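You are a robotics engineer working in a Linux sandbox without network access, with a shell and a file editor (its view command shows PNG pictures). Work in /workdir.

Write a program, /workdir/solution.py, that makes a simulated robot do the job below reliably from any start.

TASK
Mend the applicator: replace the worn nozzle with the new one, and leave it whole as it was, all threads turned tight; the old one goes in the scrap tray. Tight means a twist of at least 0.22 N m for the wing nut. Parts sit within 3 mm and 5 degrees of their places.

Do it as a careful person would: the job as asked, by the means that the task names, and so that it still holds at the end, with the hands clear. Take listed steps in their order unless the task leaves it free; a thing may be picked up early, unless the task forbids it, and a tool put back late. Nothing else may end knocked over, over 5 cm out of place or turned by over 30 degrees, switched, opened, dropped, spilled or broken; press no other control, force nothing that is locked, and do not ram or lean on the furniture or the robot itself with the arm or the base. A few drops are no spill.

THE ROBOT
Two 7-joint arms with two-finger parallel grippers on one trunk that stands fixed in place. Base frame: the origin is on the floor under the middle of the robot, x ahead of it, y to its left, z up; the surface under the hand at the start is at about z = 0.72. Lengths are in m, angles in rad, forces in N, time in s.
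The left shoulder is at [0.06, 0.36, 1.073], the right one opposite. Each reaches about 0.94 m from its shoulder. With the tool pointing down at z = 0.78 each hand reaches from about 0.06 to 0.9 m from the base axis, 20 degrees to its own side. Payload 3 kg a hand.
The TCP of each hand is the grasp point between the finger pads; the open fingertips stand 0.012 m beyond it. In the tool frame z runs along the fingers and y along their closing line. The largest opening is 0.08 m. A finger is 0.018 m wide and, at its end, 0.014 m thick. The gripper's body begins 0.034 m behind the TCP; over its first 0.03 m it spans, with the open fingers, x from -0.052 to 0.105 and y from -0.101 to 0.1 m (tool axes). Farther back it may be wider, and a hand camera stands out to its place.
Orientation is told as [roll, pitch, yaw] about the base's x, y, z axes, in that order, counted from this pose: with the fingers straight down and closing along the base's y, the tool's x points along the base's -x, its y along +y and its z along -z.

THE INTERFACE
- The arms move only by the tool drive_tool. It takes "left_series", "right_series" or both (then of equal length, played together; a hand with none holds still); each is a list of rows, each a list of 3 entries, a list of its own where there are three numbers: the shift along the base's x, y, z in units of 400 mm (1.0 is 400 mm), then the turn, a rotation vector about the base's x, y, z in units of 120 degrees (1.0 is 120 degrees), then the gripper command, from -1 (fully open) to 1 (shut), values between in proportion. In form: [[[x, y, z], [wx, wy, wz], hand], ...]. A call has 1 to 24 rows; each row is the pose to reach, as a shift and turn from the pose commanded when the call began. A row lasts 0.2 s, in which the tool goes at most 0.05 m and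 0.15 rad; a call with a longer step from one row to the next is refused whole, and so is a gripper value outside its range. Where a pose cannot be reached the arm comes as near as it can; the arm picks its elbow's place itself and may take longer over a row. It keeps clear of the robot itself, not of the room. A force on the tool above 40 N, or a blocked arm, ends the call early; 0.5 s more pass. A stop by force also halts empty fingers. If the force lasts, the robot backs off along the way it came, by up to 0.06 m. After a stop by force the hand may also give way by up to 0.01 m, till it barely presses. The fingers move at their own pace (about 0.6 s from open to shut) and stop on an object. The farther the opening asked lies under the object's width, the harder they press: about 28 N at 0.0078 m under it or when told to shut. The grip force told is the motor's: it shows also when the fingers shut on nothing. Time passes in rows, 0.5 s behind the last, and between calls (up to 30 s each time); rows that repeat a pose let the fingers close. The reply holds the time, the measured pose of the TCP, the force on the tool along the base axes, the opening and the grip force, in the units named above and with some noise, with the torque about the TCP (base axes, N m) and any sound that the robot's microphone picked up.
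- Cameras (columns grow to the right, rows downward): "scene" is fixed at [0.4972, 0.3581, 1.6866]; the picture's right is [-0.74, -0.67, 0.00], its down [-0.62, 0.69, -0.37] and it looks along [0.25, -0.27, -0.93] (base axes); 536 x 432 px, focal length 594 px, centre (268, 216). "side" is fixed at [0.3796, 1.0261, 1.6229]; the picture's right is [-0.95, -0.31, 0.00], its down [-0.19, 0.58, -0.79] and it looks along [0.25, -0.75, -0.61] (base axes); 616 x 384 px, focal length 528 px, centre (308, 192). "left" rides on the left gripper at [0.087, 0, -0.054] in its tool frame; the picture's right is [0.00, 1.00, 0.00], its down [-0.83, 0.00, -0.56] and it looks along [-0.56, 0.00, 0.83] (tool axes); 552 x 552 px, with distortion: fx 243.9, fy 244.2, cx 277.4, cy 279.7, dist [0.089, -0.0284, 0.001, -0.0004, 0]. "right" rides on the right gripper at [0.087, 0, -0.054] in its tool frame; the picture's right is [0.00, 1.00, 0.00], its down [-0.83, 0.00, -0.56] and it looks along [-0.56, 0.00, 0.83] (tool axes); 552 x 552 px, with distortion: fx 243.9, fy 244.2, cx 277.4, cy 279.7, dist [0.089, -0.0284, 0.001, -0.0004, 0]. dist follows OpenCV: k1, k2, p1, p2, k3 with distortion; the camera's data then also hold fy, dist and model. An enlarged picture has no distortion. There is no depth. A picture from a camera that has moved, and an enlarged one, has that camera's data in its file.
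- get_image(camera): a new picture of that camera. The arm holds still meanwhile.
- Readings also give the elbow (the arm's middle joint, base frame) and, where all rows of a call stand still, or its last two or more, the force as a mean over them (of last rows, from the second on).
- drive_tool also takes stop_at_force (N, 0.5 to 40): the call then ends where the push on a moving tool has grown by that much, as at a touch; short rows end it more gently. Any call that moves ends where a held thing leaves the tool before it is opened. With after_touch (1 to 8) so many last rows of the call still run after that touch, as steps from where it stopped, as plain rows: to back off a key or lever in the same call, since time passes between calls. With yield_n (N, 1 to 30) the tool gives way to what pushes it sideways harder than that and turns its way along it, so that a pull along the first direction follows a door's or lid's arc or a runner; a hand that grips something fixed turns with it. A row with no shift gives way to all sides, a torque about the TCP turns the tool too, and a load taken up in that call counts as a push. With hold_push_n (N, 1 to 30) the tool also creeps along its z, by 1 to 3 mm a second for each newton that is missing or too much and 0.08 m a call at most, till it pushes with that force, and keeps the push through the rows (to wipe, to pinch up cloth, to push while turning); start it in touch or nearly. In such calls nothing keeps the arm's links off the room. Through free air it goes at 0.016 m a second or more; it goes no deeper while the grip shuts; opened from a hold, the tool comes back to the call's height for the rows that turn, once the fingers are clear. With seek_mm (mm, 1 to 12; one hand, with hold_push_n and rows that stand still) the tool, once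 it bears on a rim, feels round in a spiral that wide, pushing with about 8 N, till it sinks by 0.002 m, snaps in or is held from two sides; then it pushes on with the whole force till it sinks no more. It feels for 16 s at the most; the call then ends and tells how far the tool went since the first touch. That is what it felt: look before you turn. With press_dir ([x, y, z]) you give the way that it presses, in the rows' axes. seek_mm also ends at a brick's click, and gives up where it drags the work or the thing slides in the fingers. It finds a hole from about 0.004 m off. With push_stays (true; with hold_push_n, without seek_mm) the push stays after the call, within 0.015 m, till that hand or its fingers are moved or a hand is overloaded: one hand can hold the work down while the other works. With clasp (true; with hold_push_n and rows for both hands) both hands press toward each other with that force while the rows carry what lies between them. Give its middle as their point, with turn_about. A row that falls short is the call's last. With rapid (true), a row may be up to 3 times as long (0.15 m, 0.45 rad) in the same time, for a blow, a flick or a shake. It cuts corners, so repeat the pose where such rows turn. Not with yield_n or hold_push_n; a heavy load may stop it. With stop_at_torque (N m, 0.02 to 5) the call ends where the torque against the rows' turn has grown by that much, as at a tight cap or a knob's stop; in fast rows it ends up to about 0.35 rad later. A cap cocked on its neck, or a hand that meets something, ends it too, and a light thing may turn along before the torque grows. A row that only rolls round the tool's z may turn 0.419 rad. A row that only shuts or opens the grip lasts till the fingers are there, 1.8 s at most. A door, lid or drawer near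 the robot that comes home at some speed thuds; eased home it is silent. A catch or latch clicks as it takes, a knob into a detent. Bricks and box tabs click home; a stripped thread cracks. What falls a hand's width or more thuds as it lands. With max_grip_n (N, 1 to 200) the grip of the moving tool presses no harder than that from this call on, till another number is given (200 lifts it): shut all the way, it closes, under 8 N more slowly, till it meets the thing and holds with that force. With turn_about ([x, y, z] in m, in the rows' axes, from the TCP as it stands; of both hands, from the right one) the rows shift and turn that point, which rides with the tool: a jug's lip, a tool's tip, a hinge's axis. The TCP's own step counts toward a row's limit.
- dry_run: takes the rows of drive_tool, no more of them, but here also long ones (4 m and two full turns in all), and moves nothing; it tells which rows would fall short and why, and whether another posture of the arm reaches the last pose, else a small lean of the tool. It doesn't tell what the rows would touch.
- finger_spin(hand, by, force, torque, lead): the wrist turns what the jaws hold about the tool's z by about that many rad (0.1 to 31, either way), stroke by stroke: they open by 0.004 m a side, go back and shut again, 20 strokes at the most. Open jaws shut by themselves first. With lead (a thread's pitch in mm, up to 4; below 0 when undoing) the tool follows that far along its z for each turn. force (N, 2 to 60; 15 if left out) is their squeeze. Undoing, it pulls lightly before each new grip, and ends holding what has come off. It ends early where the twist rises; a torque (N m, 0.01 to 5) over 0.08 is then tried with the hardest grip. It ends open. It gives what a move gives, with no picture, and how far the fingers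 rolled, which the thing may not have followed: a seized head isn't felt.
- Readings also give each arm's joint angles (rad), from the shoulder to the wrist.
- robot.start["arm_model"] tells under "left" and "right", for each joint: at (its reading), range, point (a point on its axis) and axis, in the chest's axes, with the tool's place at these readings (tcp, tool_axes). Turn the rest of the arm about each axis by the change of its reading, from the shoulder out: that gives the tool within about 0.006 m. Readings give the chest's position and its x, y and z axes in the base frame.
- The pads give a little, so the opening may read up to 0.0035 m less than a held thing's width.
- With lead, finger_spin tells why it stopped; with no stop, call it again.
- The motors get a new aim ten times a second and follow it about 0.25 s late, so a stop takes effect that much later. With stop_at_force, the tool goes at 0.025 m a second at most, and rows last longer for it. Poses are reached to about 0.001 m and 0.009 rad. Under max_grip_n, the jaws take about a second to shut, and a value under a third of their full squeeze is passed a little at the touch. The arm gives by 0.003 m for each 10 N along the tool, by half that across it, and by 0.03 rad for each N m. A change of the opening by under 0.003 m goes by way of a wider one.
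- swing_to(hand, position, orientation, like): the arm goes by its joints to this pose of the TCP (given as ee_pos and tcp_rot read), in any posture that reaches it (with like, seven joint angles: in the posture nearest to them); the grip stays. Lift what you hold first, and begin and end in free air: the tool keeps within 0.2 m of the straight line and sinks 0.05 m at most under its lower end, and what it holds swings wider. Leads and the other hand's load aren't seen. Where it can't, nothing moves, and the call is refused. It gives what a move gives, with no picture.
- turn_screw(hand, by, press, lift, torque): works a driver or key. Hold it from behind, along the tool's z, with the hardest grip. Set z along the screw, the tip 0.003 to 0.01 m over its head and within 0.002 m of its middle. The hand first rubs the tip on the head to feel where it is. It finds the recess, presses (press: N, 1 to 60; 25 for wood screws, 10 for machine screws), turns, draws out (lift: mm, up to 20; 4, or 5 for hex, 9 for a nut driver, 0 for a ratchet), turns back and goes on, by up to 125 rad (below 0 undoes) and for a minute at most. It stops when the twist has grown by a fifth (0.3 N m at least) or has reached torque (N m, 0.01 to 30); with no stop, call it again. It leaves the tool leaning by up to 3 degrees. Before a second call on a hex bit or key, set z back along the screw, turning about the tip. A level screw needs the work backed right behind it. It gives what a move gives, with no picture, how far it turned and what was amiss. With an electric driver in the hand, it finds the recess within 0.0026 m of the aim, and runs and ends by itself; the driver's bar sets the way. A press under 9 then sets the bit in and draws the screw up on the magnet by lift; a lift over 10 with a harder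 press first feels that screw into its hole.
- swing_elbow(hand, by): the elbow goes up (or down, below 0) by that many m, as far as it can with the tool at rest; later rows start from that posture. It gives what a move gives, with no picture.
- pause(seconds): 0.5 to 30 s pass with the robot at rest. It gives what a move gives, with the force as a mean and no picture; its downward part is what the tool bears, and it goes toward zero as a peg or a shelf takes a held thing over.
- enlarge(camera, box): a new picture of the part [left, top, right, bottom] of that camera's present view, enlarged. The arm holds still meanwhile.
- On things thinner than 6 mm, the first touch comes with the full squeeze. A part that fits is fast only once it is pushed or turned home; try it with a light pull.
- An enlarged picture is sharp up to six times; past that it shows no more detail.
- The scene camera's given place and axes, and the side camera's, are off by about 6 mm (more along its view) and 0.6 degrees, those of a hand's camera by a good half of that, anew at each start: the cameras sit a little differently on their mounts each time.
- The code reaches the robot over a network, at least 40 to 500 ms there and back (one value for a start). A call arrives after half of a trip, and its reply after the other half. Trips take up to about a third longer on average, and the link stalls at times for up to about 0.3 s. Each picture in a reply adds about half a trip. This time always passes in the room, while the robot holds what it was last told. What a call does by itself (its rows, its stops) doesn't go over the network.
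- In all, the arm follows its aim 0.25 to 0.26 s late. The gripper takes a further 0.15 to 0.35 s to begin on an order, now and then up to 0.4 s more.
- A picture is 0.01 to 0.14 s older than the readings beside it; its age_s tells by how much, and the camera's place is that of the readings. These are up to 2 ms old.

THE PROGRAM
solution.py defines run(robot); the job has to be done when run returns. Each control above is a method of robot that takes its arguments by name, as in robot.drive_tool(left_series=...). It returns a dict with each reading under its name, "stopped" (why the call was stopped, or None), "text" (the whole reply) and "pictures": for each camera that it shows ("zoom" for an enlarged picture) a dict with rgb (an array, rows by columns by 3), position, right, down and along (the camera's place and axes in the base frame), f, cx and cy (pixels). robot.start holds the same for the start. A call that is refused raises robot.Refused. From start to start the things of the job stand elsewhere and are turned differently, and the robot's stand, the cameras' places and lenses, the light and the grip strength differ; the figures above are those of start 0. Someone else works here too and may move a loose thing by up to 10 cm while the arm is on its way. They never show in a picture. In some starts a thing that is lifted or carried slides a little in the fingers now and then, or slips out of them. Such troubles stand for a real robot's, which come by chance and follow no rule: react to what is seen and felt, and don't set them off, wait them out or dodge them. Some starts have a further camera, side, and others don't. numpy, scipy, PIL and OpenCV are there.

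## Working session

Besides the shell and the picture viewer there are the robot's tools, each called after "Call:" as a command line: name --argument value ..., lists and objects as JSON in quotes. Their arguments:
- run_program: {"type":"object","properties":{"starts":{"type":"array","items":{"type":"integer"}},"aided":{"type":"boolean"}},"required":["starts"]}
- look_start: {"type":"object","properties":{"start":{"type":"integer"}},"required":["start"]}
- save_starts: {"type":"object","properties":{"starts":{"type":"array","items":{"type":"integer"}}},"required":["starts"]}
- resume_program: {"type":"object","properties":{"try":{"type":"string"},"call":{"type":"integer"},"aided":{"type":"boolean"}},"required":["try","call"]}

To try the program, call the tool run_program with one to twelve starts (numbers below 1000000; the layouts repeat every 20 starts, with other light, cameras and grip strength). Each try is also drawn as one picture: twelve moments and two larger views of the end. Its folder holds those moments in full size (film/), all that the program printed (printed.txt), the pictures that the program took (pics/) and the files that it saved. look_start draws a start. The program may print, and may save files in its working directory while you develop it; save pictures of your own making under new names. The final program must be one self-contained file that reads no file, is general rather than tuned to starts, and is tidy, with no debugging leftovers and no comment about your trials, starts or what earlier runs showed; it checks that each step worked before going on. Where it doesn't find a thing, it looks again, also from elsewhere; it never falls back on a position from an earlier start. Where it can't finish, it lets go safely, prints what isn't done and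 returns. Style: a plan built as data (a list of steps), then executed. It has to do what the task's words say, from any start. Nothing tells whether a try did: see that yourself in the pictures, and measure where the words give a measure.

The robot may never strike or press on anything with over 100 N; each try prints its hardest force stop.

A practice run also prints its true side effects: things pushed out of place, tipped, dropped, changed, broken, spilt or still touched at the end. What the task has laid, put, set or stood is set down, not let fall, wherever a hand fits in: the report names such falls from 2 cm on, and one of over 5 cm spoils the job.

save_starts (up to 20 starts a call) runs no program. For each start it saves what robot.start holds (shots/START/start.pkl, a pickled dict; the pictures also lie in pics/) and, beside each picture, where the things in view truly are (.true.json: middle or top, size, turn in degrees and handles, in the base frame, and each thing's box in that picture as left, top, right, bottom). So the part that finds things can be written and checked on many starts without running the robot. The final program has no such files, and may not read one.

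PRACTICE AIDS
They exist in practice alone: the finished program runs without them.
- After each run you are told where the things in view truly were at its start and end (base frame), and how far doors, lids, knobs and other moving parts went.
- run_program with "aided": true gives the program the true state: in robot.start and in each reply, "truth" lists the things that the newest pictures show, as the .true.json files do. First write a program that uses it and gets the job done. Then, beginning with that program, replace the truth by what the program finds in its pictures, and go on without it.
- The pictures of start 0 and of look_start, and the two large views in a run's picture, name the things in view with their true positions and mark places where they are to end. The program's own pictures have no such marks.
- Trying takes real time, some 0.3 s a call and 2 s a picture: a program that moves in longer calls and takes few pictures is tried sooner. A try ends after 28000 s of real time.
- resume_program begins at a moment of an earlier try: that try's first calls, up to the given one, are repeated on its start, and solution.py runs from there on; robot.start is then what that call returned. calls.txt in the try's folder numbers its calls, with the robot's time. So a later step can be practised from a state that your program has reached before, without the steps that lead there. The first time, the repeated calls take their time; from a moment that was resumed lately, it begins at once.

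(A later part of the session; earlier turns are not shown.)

```bash
cd /workdir && cat src/e_job.py
```

```text
# ---------------------------------------------------------------- looking and handling

HOVER = 0.055       # the hand looks at a part from this far above its grip
SURE = 0.72         # least agreement of outline and colour for a part to count as seen


class Worker:
    """What the left hand knows of the bench, and how it fetches and puts things."""

    def __init__(self, robot):
        self.robot = robot
        self.arm = Arm(robot, 'left')
        self.mount = inv(self.arm.at.frame) @ camera_frame(robot.start['pictures']['left'])
        self.correction = np.eye(4)
        self.applicator = self.bench = None
        self.parts = {}
        self.held = self.grip = None    # the part in the hand, and the hand's pose in its frame
        self.bumps = []                 # hand poses that met something unforeseen

    # What is where.

    def solids(self, without=None):
        """The applicator and the parts that lie about, as (shape, frame) pairs."""
        return [(BODY + STUDS, self.applicator)] + [
            (part.kind.shape, part.frame) for part in self.parts.values()
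            if part.frame is not None and part is not without and part is not self.held]

    def obstacles(self, without=None):
        """The solids, with the tray open at the top."""
        return [(TRAY_WALLS if shape is TRAY else shape, frame) for shape, frame in self.solids(without)]

    def look(self):
        return View(self.robot.get_image(camera='left')['pictures']['left'], self.mount, self.correction,
                    self.arm.at.opening)

    def hidden(self, part, views):
        """In each view, the pixels where other things may hide this part."""
        solids = [(shape, frame) for shape, frame in self.obstacles(without=part)]
        if self.held not in (None, part):
            solids.append((self.held.kind.shape, self.arm.at.frame @ inv(self.grip)))
        return [np.any([view.draw(shape, frame, grow=1) for shape, frame in solids], axis=0) for view in views]

    def confirm(self, part, views, axes=LEVEL):
        """Whether the part shows about where it is thought to be; if so, its pose is renewed."""
        frame = fit(part.kind, part.frame, views, axes)
        seen = agreement(part.kind, frame, views, self.hidden(part, views)) > SURE
        if seen:
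            part.frame = frame
        return seen

    def spot(self, part, views):
        """Whether the part shows anywhere in these views; if so, its pose is renewed."""
        level = self.applicator[2, 3] - PLATE_SEAT
        twins = [other.frame for other in self.parts.values() if other.kind is part.kind and other is not part]
        frame, score = locate(part.kind, views, self.hidden(part, views), [level], twins)
        if score > SURE:
            part.frame = frame
        return score > SURE

    def view_of(self, xy, yaw, height):
        """A picture of a place from this height above the bench, the camera being turned by yaw."""
        at = np.append(np.asarray(xy) - 0.04 * np.array([np.cos(yaw), np.sin(yaw)]), self.bench.level + height)
        outward = at[:2] - self.arm.shoulder[:2]
        at[:2] -= outward * max(0.0, 1 - 0.72 / np.linalg.norm(outward))
        self.travel(Aim(*at, yaw, opening=0.0 if self.held else 0.08))
        return self.look()

    def search(self, part):
        """Find a part: first round the place where it was, then all over the bench."""
        x, y = self.applicator[:2, 3]
        places = [(x - 0.08, y - 0.15), (x - 0.08, y + 0.10), (x + 0.05, y - 0.25), (x + 0.05, y)]
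        if part.frame is not None:
            places.insert(0, part.frame[:2, 3])
        for place in places:
            yaws = sorted((-1.3, 0.0, 1.0), key=lambda yaw: abs(yaw - self.arm.aim.yaw))
            if self.spot(part, [self.view_of(place, yaw, 0.19) for yaw in yaws]):
                return
        raise Trouble(f'the {part.name} is nowhere to be seen')

    # Choosing poses and ways.

    def cost_function(self, part, opening):
        """A function that tells how bad hand poses are, for lack of room or of reach."""
        obstacles, points = self.obstacles(without=part), hand_points(opening)
        maps = [(self.bench.padded(obstacles, pad), weight) for pad, weight in ((0.0, 8), (0.005, 2), (0.015, 0.3))]

        def cost(frames):
            frames = np.array(frames)
            total = self.arm.strain(frames)
            for heights, weight in maps:
                total += weight * np.interp(self.bench.room(heights, frames, points), [-0.05, -0.004, 0.002], [2, 1, 0])
            for bump in self.bumps:
                total += 5 * (np.abs(frames - bump)[:, :3] * [1, 1, 1, 25] < 0.35).all((1, 2))
            return total
        return cost

    def choose_grip(self, part, places):
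        """The hand's pose in the part's frame that serves best both here and at one of the places."""
        kind = part.kind
        cost = self.cost_function(part, kind.width + 0.02)
        frames, extra = np.array([frame for frame, _ in places]), np.array([extra for _, extra in places])
        choices = []
        for pitch in kind.grip_pitches:
            grips = np.array([pose(UP * kind.grip_height, spin, pitch) for spin in kind.spins])
            here = cost(part.frame @ grips)
            choices += [(here[i] + (cost(frames @ grips[i]) + extra).min(), grips[i]) for i in np.argsort(here)[:2]]
        return min(choices, key=lambda choice: choice[0])[1]

    def choose_place(self, places):
        """Of these (pose, extra cost) pairs, the best pose for the held part."""
        cost = self.cost_function(self.held, self.held.kind.width + 0.012)
        costs = cost([frame @ self.grip for frame, _ in places]) + [extra for _, extra in places]
        return places[int(np.argmin(costs))][0]

    def travel(self, goal):
        """Go to an aim, just high enough to clear everything on the way."""
        start = self.arm.aim
        change = np.subtract(goal, start)
        count = int(max(np.linalg.norm(change[:2]) / 0.035, np.abs(change[3:6]).sum() / 0.13)) + 1
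        line = [Aim(*(start + change * share)) for share in np.linspace(0, 1, count + 1)]
        if np.linalg.norm(change[:2]) > 0.006 or np.abs(change[3:6]).sum() > 0.1:
            points = hand_points(self.arm.at.opening if self.held else max(start.opening, goal.opening))
            if self.held:
                points = np.vstack([points, carry(inv(self.grip), shape_points(self.held.kind.shape))])
            room = self.bench.room(self.bench.padded(self.obstacles(), 0.02), np.array([a.frame for a in line]), points)
            need = np.array([aim.z for aim in line]) + np.maximum(0.012 - room, 0)
            need = ndimage.maximum_filter1d(need, 3)
            need = np.minimum(np.maximum.accumulate(need), np.maximum.accumulate(need[::-1])[::-1])
            line = [aim.but(z=z) for aim, z in zip(line, need)]
            line.insert(1, line[0])
        self.arm.move(*line, goal, step=0.045, hold=1)
        self.check_hold()

    def free_places(self, part):
        """Bare spots where a part can stand out of the way, as (pose, extra cost) pairs."""
        bench = self.bench
        taken = bench.painted(bench.ground, self.solids(without=part)) > bench.level + 0.005
        room = bench.CELL * ndimage.distance_transform_edt(~taken)
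        to_edge = bench.CELL * ndimage.distance_transform_edt(~bench.off)
        spots = bench.spots[::4, ::4].reshape(-1, 2)
        spots = spots[bench.lookup(room, spots) > 0.035]
        frames = np.array([pose((*xy, bench.level), yaw) for xy in spots for yaw in np.arange(-PI, PI, PI / 4)])
        corners = np.vstack(part.kind.shape)
        outline = surface_points(*zip(corners.min(0)[:2], corners.max(0)[:2]), 0, 0.02)
        placed = outline @ frames[:, :3, :3].transpose(0, 2, 1) + frames[:, None, :3, 3]
        extra = (np.interp(bench.lookup(room, placed).min(1), [0.005, 0.02, 0.045], [20, 2, 0])
                 + np.interp(bench.lookup(to_edge, placed).min(1), [0.01, 0.03, 0.06], [20, 1, 0])
                 + 3 * np.linalg.norm(frames[:, :2, 3] - part.frame[:2, 3], axis=1))
        for other in self.parts.values():
            if other is not part and other.kind in (SCRAP_TRAY, NEW_NOZZLE):
                extra += np.interp(np.linalg.norm(frames[:, :2, 3] - other.frame[:2, 3], axis=1), [0.06, 0.13], [2, 0])
        return [(frames[i], extra[i]) for i in np.argsort(extra)[:400]]

    # Fetching and putting.

    def check_hold(self):
        """Keep the held part's pose up to date, and notice if it is gone."""
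        part = self.held
        if part:
            part.frame = self.arm.at.frame @ inv(self.grip)
            if self.arm.at.opening < 0.5 * part.kind.width:
                self.held = None
                raise Trouble(f'the {part.name} slipped out of the fingers')

    def shut_on(self, part):
        self.arm.set_opening(0.0)
        if abs(self.arm.at.opening - part.kind.width) > 0.004:
            raise Trouble(f'the fingers did not close on the {part.name} as they should')

    def descend(self, goal):
        """Lower the open hand to an aim, feeling for anything in its way."""
        if self.arm.move(goal, step=0.005, stop_at_force=5) and self.arm.at.z > goal.z + 0.003:
            self.bumps.append(goal.frame)
            raise Trouble('the hand met something on its way down')

    def take(self, part, places, unseen=False):
        """Look for a part, grip it so that it can go to one of the places, and lift it."""
        if self.held is part:
            return
        for _ in range(4):
            planned = part.frame
            grip = self.choose_grip(part, places)
            self.travel(self.arm.aim_for(planned @ grip, min(part.kind.width + 0.022, 0.08)).raised(HOVER))
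            if unseen:
                break
            view = self.look()
            if not self.confirm(part, [view]) and not self.spot(part, [view]):
                self.search(part)
            elif apart(planned, part.frame) < 0.006 and abs(lean(planned) - lean(part.frame)) < 0.2:
                break
        else:
            raise Trouble(f'the {part.name} does not stay where it was seen')
        if part.kind.period < PI:
            grip = inv(part.frame) @ shifted(planned @ grip, part.frame[:3, 3] - planned[:3, 3])
        goal = self.arm.aim_for(part.frame @ grip, self.arm.aim.opening)
        self.arm.move(goal.raised(HOVER - 0.015))
        self.descend(goal)
        self.shut_on(part)
        part.frame[:2, 3] += (self.arm.at.frame - goal.frame)[:2, 3]
        if not unseen:
            part.frame = fit(part.kind, part.frame, [self.look()], ALONG_PADS, goal.yaw)
        self.held, self.grip = part, inv(part.frame) @ self.arm.at.frame
        self.lift(0.03)

    def lift(self, height):
        """Draw the held part straight up."""
        caught = self.arm.move(self.arm.aim.raised(height), step=0.005, stop_at_force=12)
        self.check_hold()
        if caught:
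            raise Trouble(f'the {self.held.name} does not come up')

    def check_grip(self):
        """See how the held part sits between the pads."""
        part = self.held
        if part.kind.slips:
            view = self.look()
            before = view.hand @ inv(self.grip)
            frame = fit(part.kind, before, [view], part.kind.slips, heading(view.hand))
            if np.linalg.norm(carry(frame, part.kind.middle) - carry(before, part.kind.middle)) < 0.015:
                part.frame, self.grip = frame, inv(frame) @ view.hand

    def aim_to_put(self, frame):
        return self.arm.aim_for(frame @ self.grip, 0.0)

    def release(self):
        part, self.held = self.held, None
        self.arm.set_opening(min(part.kind.width + 0.017, 0.08))

    def back_off(self):
        self.arm.move(self.arm.aim.raised(HOVER), step=0.02, hold=1)

    def set_down(self, place):
        """Stand the held part at this pose, let go and look at it."""
        part = self.held
        self.travel(self.aim_to_put(place).raised(0.025))
        self.check_grip()
        goal = self.aim_to_put(place)
        self.arm.move(goal.raised(0.016))
        touched = self.arm.lower(goal.z - 0.012)
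        self.check_hold()
        if not touched or part.frame[2, 3] > place[2, 3] + 0.013:
            self.bumps.append(goal.frame)
            raise Trouble(f'the {part.name} found no footing where it was to stand')
        self.release()
        part.frame = pose((*part.frame[:2, 3], place[2, 3]), heading(part.frame))
        self.back_off()
        if not self.confirm(part, [self.look()]):
            self.search(part)

    def push_home(self, seat, entry, slack):
        """Lower the held part on to its seat, which it enters this much higher, and let go."""
        part = self.held
        for _ in range(3):
            self.travel(self.aim_to_put(seat).raised(entry + 0.008))
            self.check_grip()
            goal = self.aim_to_put(seat)
            self.arm.move(goal.raised(entry + 0.005), hold=1)
            self.arm.lower(goal.z - 0.004)
            self.check_hold()
            if part.frame[2, 3] > seat[2, 3] + slack:
                self.arm.move(self.arm.aim, hold=2, hold_push_n=6, seek_mm=5)
                self.check_hold()
            if abs(part.frame[2, 3] - seat[2, 3]) < slack and apart(part.frame, seat) < 0.006:
                self.release()
                return
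            self.lift(goal.z + entry + 0.008 - self.arm.aim.z)
        self.set_down(self.choose_place(self.free_places(part)))
        raise Trouble(f'the {part.name} does not go into its place')
```

```bash
cd /workdir && cat src/f_steps.py src/z_dev.py build.sh lg.sh
```

```text
# ---------------------------------------------------------------- the job

STUD_SIDE = {'left nut': -1, 'right nut': 1}
NUT_OPENING = 0.034
TIGHT = 0.22            # N m, as the task asks
TIGHTEN_TO = 0.45


class Job(Worker):
    """The steps of the plan. Each can be called again after a Trouble."""

    def __init__(self, robot):
        super().__init__(robot)
        self.parts = {name: Part(name, kind) for name, kind in [
            ('clamp plate', CLAMP_PLATE), ('worn nozzle', WORN_NOZZLE), ('new nozzle', NEW_NOZZLE),
            ('left nut', WING_NUT), ('right nut', WING_NUT), ('scrap tray', SCRAP_TRAY)]}
        self.seats = {}                             # where the applicator's parts belong
        self.undone = dict.fromkeys(STUD_SIDE, 0.0)  # radians by which each nut stands above its seat
        self.thread = {}                            # radians from each nut's seat to its thread's end
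        self.on_stud = set(STUD_SIDE)

    # Getting ready.

    def clear_right_arm(self):
        arm = Arm(self.robot, 'right')
        arm.move(Aim(*(arm.shoulder + (0.29, -0.14, -0.02))))

    def picture_from(self, *aims):
        self.arm.move(*aims, hold=2)
        return self.look()

    def find_plate(self):
        """Pictures from high above the bench, and the clamp plate's pose in them."""
        views = []
        for x in (0.58, 0.68, 0.48):
            views += [self.picture_from(Aim(x, y, BENCH_ABOUT + 0.29)) for y in (0.32, 0.12, -0.08)]
            nothing = [np.zeros(view.size, bool) for view in views]
            plate, score = locate(CLAMP_PLATE, views, nothing, [BENCH_ABOUT + PLATE_SEAT])
            if score > 0.42:
                return views, pose(plate[:3, 3], wrap(heading(plate) + PI / 2, PI) - PI / 2)
        raise Trouble('the applicator is nowhere to be seen')

    def survey(self):
        """Calibrate the camera on the applicator, feel its height, find the parts and map the bench."""
        views, plate = self.find_plate()
        x, y, z = plate[:3, 3]
        high, near = Aim(x, y, z + 0.20), Aim(x, y, z + 0.095)
        views += [self.picture_from(high.but(x=x - 0.04, y=y - 0.2, yaw=-PI / 2)),
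                  self.picture_from(high.but(y=y + 0.05, yaw=-PI / 2))]
        close = [self.picture_from(near.but(yaw=yaw)) for yaw in (-PI / 2, -0.5, 0.5, 1.4)]
        x, y = calibrate(views + close, plate)[0][:2, 3]
        tip = z + NOZZLE_SEAT + 0.061 + 0.012
        self.arm.move(Aim(x, y, tip + 0.025, 1.4), Aim(x, y, tip + 0.025, 1.4, opening=0.0))
        if not self.arm.lower(tip - 0.03):
            raise Trouble('the hand did not feel the nozzle where it was seen')
        plate[2, 3] += self.arm.at.z - tip
        self.arm.move(near.but(yaw=1.4, opening=0.0))
        views += close + [self.picture_from(high.but(yaw=1.4)),
                          self.picture_from(high.but(x=x - 0.04, y=y - 0.2, yaw=1.2))]
        for _ in range(2):
            self.applicator, self.correction = calibrate(views, plate)
            plate = self.applicator
            for view in views:
                view.correct(self.correction)
        self.note_seats()
        self.parts['clamp plate'].frame = plate
        self.parts['worn nozzle'].frame = self.seats['nozzle']
        for name in STUD_SIDE:
            self.parts[name].frame = self.seats[name]
            self.see_wings(self.parts[name], close)
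        if not self.confirm(self.parts['clamp plate'], close):
            raise Trouble('what was taken for the applicator does not look like it')
        for name in ('new nozzle', 'scrap tray'):
            self.spot(self.parts[name], views)
        self.bench = Bench(views, plate[2, 3] - PLATE_SEAT, self.solids())
        for name in ('new nozzle', 'scrap tray'):
            if self.parts[name].frame is None:
                self.search(self.parts[name])
                self.bench = Bench(views, self.bench.level, self.solids())

    def note_seats(self):
        self.seats = {'clamp plate': self.applicator, 'nozzle': shifted(self.applicator, UP * NOZZLE_SEAT)}
        for name, side in STUD_SIDE.items():
            self.seats[name] = self.applicator @ pose((side * STUD_SPAN, 0, NUT_SEAT))

    def see_wings(self, nut, views):
        """Find which way the wings of a nut on its stud point."""
        nothing = [np.zeros(view.size, bool) for view in views]
        frames = [pose(nut.frame[:3, 3], yaw) for yaw in np.arange(0, PI, PI / 24)]
        nut.frame = max(frames, key=lambda frame: agreement(WING_NUT, frame, views, nothing))

    # The nuts.

    def stroke_ends(self, nut):
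        """The hand's yaws between which it turns a nut."""
        high = self.arm.bearing(nut.frame[:3, 3]) + 1.7
        return high - PI, high

    def nut_aim(self, nut, yaw):
        x, y, z = self.seats[nut.name][:3, 3]
        return Aim(x, y, z + self.undone[nut.name] * THREAD_LEAD + WING_NUT.grip_height, yaw, opening=NUT_OPENING)

    def grip_nut(self, nut, yaw):
        """Take the fingers over the wings to this yaw, and shut them on the hub."""
        arm, goal = self.arm, self.nut_aim(nut, yaw)
        above = goal.raised(0.026)
        if np.linalg.norm(np.subtract(arm.aim[:3], goal[:3])) < 0.008:
            arm.move(arm.aim.but(opening=NUT_OPENING), above.but(yaw=arm.aim.yaw), above, goal.raised(0.012), goal,
                     goal.but(opening=0.0), turn=0.4)
        else:
            self.travel(above)
            self.see_wings(nut, [self.look()])
            goal = goal.but(yaw=yaw + wrap(heading(nut.frame) - yaw, PI))
            arm.move(goal.raised(0.026))
            self.descend(goal)
            arm.set_opening(0.0)
        if abs(arm.at.opening - WING_NUT.width) > 0.004:
            raise Trouble(f'the fingers did not close on the hub of the {nut.name}')

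    def turn_nut(self, nut, yaw, **how):
        """Turn the gripped nut until the hand has this yaw, following the thread."""
        arm, start = self.arm, self.arm.aim
        stopped = arm.move(start.but(yaw=yaw).raised((yaw - start.yaw) * THREAD_LEAD), **how)
        self.undone[nut.name] += arm.aim.yaw - start.yaw
        self.seats[nut.name][:2, 3] += np.clip(0.4 * arm.GIVE[:2] * arm.force[:2], -0.0004, 0.0004)
        nut.frame = pose(self.seats[nut.name][:3, 3] + UP * self.undone[nut.name] * THREAD_LEAD, arm.aim.yaw)
        return stopped

    def thread_holds(self):
        """Pull lightly on the gripped nut."""
        before = self.arm.at.z
        self.arm.move(self.arm.aim.raised(0.0035), hold=2)
        return self.arm.at.z - before < 0.0014

    def unscrew(self, name):
        nut = self.parts[name]
        low, high = self.stroke_ends(nut)
        while name in self.on_stud:
            if self.undone[name] > 24 * PI:
                raise Trouble(f'the {name} does not come off')
            self.grip_nut(nut, low - 0.4 + (heading(nut.frame) - low + 0.4) % PI)
            self.turn_nut(nut, high, turn=0.4)
            if self.thread_holds():
                continue
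            caught = self.arm.move(self.arm.aim.raised(0.014), step=0.003, stop_at_force=7)
            if caught and self.arm.force[2] < -2:
                self.arm.move(self.nut_aim(nut, high).but(opening=0.0))
                continue
            self.on_stud.remove(name)
            self.thread[name] = self.undone[name]
            self.held, self.grip = nut, pose(UP * WING_NUT.grip_height)
            self.check_hold()

    def put_on_stud(self, name):
        """Stand a nut on its stud and turn it until a pull shows that the thread has caught."""
        nut = self.parts[name]
        low, high = self.stroke_ends(self.parts[name])
        if name not in self.on_stud:
            start = self.seats[name][:3, 3] + UP * self.thread[name] * THREAD_LEAD
            places = [(pose(start, high + spin), 0.0) for spin in WING_NUT.spins]
            self.take(nut, places)
            seat = min(places, key=lambda place: abs(self.aim_to_put(place[0]).yaw - high))[0]
            self.push_home(seat, self.applicator[2, 3] + STUD_TOP - start[2], 0.0035)
            self.on_stud.add(name)
        for _ in range(3):
            self.undone[name] = self.thread[name]
            for _ in range(2):
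                self.grip_nut(nut, high + 0.4 - (high + 0.4 - heading(nut.frame)) % PI)
                self.arm.move(self.arm.aim.raised(-0.001))
                self.turn_nut(nut, low, turn=0.3)
            self.arm.move(self.arm.aim.raised(0.001))
            if self.thread_holds():
                return
            self.arm.lower(self.arm.aim.z - 0.006)
        raise Trouble(f'the thread of the {name} does not catch')

    def run_down(self, name):
        """Turn a nut nearly down to where it sat, so that the plate stays level."""
        nut = self.parts[name]
        low, high = self.stroke_ends(nut)
        while self.undone[name] > PI + 0.3:
            self.grip_nut(nut, high + 0.4 - (high + 0.4 - heading(nut.frame)) % PI)
            if self.turn_nut(nut, max(low, self.arm.aim.yaw - self.undone[name] + PI), turn=0.4, stop_at_torque=0.3):
                return

    def tighten(self, name):
        """Turn a nut on, slowly, until it bears a steady twist well above what counts as tight."""
        arm, nut = self.arm, self.parts[name]
        low, high = self.stroke_ends(nut)
        while self.undone[name] > -6 * PI:
            self.grip_nut(nut, high + 0.8 - (high + 0.8 - heading(nut.frame)) % PI)
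            while arm.aim.yaw > low + 0.02:
                self.turn_nut(nut, max(low, arm.aim.yaw - 1.0), turn=0.05,
                              stop_at_torque=float(np.clip(TIGHTEN_TO - arm.twist, 0.15, 0.4)))
                arm.move(arm.aim, hold=3)
                if arm.twist > TIGHTEN_TO:
                    print(f'the {name} is tight: it bore {arm.twist:.2f} N m ({TIGHT} asked)')
                    arm.move(arm.aim.but(yaw=arm.aim.yaw + 0.1))
                    arm.set_opening(NUT_OPENING)
                    self.back_off()
                    return
        raise Trouble(f'the {name} does not get tight')

    # The other parts.

    def put_aside(self, name):
        part = self.parts[name]
        self.take(part, self.free_places(part))
        self.set_down(self.choose_place(self.free_places(part)))

    def tray_places(self):
        """Poses for a nozzle in the tray, from its middle toward the arm."""
        at = self.parts['scrap tray'].frame[:3, 3] + UP * TRAY_FLOOR
        bearing = self.arm.bearing(at)
        return [(pose(at - off * np.array([np.cos(bearing), np.sin(bearing), 0]), spin), 12 * off)
                for off in (0.0, 0.012, 0.024) for spin in WORN_NOZZLE.spins]

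    def scrap_worn_nozzle(self):
        worn, tray = self.parts['worn nozzle'], self.parts['scrap tray']
        self.take(worn, self.tray_places(), unseen=apart(worn.frame, self.applicator) < 0.01)
        for _ in range(3):
            planned = tray.frame
            self.travel(self.aim_to_put(self.choose_place(self.tray_places())).raised(0.045))
            if not self.confirm(tray, [self.look()]):
                self.search(tray)
            elif apart(planned, tray.frame) < 0.01:
                break
        else:
            raise Trouble('the scrap tray does not stay where it was seen')
        self.set_down(self.choose_place(self.tray_places()))
        if not self.in_tray(worn):
            raise Trouble('the worn nozzle is not in the tray')

    def in_tray(self, part):
        x, y, _ = carry(inv(self.parts['scrap tray'].frame) @ part.frame, part.kind.middle)
        return max(abs(x), abs(y)) < 0.052

    def fit_part(self, name, seat, spins, entry):
        """Fetch a part, push it home and see that it sits there."""
        part, seat = self.parts[name], self.seats[seat]
        places = [(seat @ pose(yaw=spin), 0.0) for spin in spins]
        self.take(part, places)
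        self.push_home(self.choose_place(places), entry, 0.004)
        part.frame = pose(seat[:3, 3], heading(part.frame))
        self.back_off()
        if not self.confirm(part, [self.look()]) or apart(part.frame, seat) > 0.003:
            raise Trouble(f'the {name} does not sit in its place')

    def fit_new_nozzle(self):
        self.fit_part('new nozzle', 'nozzle', NEW_NOZZLE.spins, BODY_TOP - NOZZLE_SEAT)

    def fit_plate(self):
        self.fit_part('clamp plate', 'clamp plate', CLAMP_PLATE.spins, NOZZLE_SEAT + 0.061)

    def inspect(self):
        """Measure from three sides how the parts sit, and look into the tray."""
        x, y, z = self.applicator[:3, 3]
        views = []
        for yaw in (1.2, 0.0, -1.4):
            self.travel(Aim(x, y, z + 0.10, yaw))
            views.append(self.look())
        for name, seat in [('clamp plate', 'clamp plate'), ('new nozzle', 'nozzle')] + [(n, n) for n in STUD_SIDE]:
            part = self.parts[name]
            if part.kind is WING_NUT:
                self.see_wings(part, views)
            seen = self.confirm(part, views, FREE if part.kind is CLAMP_PLATE else SHIFTS)
            off = np.linalg.norm(part.frame[:3, 3] - self.seats[seat][:3, 3])
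            if not seen or off > 0.003 or lean(part.frame) > np.radians(5):
                raise Trouble(f'the {name} is not seen in its place')
            print(f'the {name} sits {off * 1000:.1f} mm from its place and leans {np.degrees(lean(part.frame)):.1f} deg')

    # Coming away.

    def recover(self):
        """After a Trouble: get the hand into free air, with whatever it still holds."""
        arm = self.arm
        if self.held and arm.at.opening < 0.5 * self.held.kind.width:
            self.held = None
        if not self.held:
            arm.set_opening(float(np.clip(arm.at.opening + 0.017, NUT_OPENING, 0.08)))
        arm.move(arm.aim.raised(0.04), step=0.005, stop_at_force=15)

    def let_go(self):
        """Put down whatever is held."""
        if self.held:
            try:
                self.set_down(self.choose_place(self.free_places(self.held)))
            except Trouble:
                if self.held:
                    self.arm.lower(self.bench.level, step=0.004)
                    self.release()

    def withdraw(self):
        x, y, z = self.arm.shoulder + (0.45, -0.05, -0.05)
        self.arm.move(self.arm.aim.but(z=max(self.arm.aim.z, z - 0.05)), Aim(x, y, z))


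class Step(NamedTuple):
    words: str
    action: callable
    args: tuple = ()


PLAN = [
    Step('move the right arm out of the way', Job.clear_right_arm),
    Step('survey the bench', Job.survey),
    Step('unscrew the left nut', Job.unscrew, ('left nut',)),
    Step('put the left nut aside', Job.put_aside, ('left nut',)),
    Step('unscrew the right nut', Job.unscrew, ('right nut',)),
    Step('put the right nut aside', Job.put_aside, ('right nut',)),
    Step('put the clamp plate aside', Job.put_aside, ('clamp plate',)),
    Step('put the worn nozzle in the scrap tray', Job.scrap_worn_nozzle),
    Step('fit the new nozzle', Job.fit_new_nozzle),
    Step('fit the clamp plate', Job.fit_plate),
    Step('start the left nut on its stud', Job.put_on_stud, ('left nut',)),
    Step('run the left nut down', Job.run_down, ('left nut',)),
    Step('start the right nut on its stud', Job.put_on_stud, ('right nut',)),
    Step('run the right nut down', Job.run_down, ('right nut',)),
    Step('tighten the right nut', Job.tighten, ('right nut',)),
    Step('tighten the left nut', Job.tighten, ('left nut',)),
    Step('try the right nut again', Job.tighten, ('right nut',)),
    Step('inspect the work', Job.inspect),
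]
ATTEMPTS = 4


def carry_out(job, step):
    """Whether the step could be done within a few attempts."""
    for attempt in range(ATTEMPTS):
        try:
            if attempt:
                job.recover()
            step.action(job, *step.args)
            return True
        except Trouble as trouble:
            print(f'{step.words}: {trouble}')
    return False


def run(robot):
    job = Job(robot)
    left = list(PLAN)
    while left and carry_out(job, left[0]):
        print(f'done: {left.pop(0).words}')
    if left:
        carry_out(job, Step('let go', Job.recover))
        carry_out(job, Step('put down what is held', Job.let_go))
        print('NOT DONE: ' + '; '.join(step.words for step in left))
    carry_out(job, Step('withdraw the hand', Job.withdraw))


# ======== development logging ========
import pickle as _pk, time as _time
_plain_run = run
NAMES={'left nut':'wing nut','right nut':'wing nut'}
class Spy:
    def __init__(s, r):
        s.r=r; s.start=r.start; s.Refused=r.Refused; s.n=0; s.truth=r.start.get('truth'); s.t=0; s.log=open('log.txt','w'); s.np=0
    def say(s,*a): print(f'[{s.n} {s.t:.0f}s]',*a,file=s.log,flush=True)
    def get_image(s,**k):
        s.n+=1; r=s.r.get_image(**k); s.truth=r.get('truth',s.truth); s.np+=1
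        p=dict(r['pictures'][k['camera']]); 
        cv2.imwrite(f'v{s.n:03d}.jpg',p['rgb'][:,:,::-1],[1,93]); del p['rgb']
        j=s.job
        _pk.dump(dict(pic=p,truth=s.truth,mount=j.mount,corr=j.correction,opening=j.arm.at.opening,app=j.applicator,parts={n:q.frame for n,q in j.parts.items()},held=j.held and j.held.name,grip=j.grip),open(f'v{s.n:03d}.pkl','wb'))
        s.say('picture'); return r
    def drive_tool(s,**k):
        s.n+=1; r=s.r.drive_tool(**k); s.truth=r.get('truth',s.truth); s.t=r['time_s']
        extra=[x[:110] for x in r['text'].split('\n') if not x.startswith(('left','right','chest','time_s','stops so'))]
        s.say('  drive',len(k.get('left_series',[])),{a:b for a,b in k.items() if 'series' not in a} or '',r['left_ee_pos'],r['left_tcp_rot'],'F',r['left_wrist_force'],'T',r['left_wrist_torque'][2],'w',r['left_grip_width'],extra or '')
        return r
    def err(s,part):
        if part is None or part.frame is None: return ''
        c=carry(part.frame,part.kind.middle); out=f'{part.name} at {np.round(c,4)} yaw {np.degrees(heading(part.frame)):.1f} lean {np.degrees(lean(part.frame)):.1f}'
        T=[t for t in s.truth or [] if t['name']==NAMES.get(part.name,part.name)]
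        if T:
            t=min(T,key=lambda t:np.linalg.norm(t['centre']-c))
            out+=f" | err {np.round((c-t['centre'])*1000,1)} true yaw {t['yaw']} tilt {t['tilt']}"
        return out
def _wrap(cls,name,spy):
    f=getattr(cls,name)
    def g(self,*a,**k):
        part=next((x for x in a if isinstance(x,Part)),None) or self.held
        try: r=f(self,*a,**k)
        except Trouble as t: spy.say(name,'TROUBLE',t); raise
        spy.say(name,r if isinstance(r,(bool,np.bool_)) else '',spy.err(part),f'agree {spy.ag:.2f}' if name in('confirm',) else f'score {spy.sc:.2f}' if name=='spot' else '', 'inhand '+str(np.round(inv(self.grip)[:3,3]*1000,1)) if name in('check_grip','take') and self.held else '', np.round(self.seats[part.name][:2,3],4) if name=='turn_nut' else '')
        return r
    setattr(cls,name,g)
def run(robot):
    global agreement, locate
    spy=Spy(robot); spy.ag=spy.sc=0
    for n in ('confirm','spot','take','check_grip','release','see_wings','turn_nut','check_hold'): _wrap(Job,n,spy)
    ag=agreement; lo=locate
    def agreement(*a): spy.ag=ag(*a); return spy.ag
    def locate(*a):
        r=lo(*a); spy.sc=r[1]; return r
    init=Job.__init__
    def init2(self,r): init(self,r); spy.job=self
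    Job.__init__=init2
    global carry_out
    co=carry_out
    def carry_out(job,step):
        spy.say('=====',step.words); r=co(job,step)
        _pk.dump((spy.n,{k:v for k,v in job.__dict__.items() if k in('correction','applicator','seats','undone','thread','on_stud','mount')},{n:p.frame for n,p in job.parts.items()},job.bench and job.bench.__dict__),open(f'state{spy.n:03d}.pkl','wb')) if step.words.startswith(('survey','put the worn')) else 0
        return r
    _plain_run(spy)
#!/bin/bash
cd /workdir
if [ "$1" = dev ]; then cat src/[a-z]_*.py > solution.py; else cat src/[a-y]_*.py > solution.py; fi
python -c "import ast;ast.parse(open('solution.py').read())" && wc -l solution.py
#!/bin/bash
# lg.sh run pattern-start nlines
cut -c1-${W:-175} runs/$1/log.txt | grep -v "check_hold\|picture$" | awk -v p="$2" 'f||$0~p{f=1;print}' | head -${3:-40}
```

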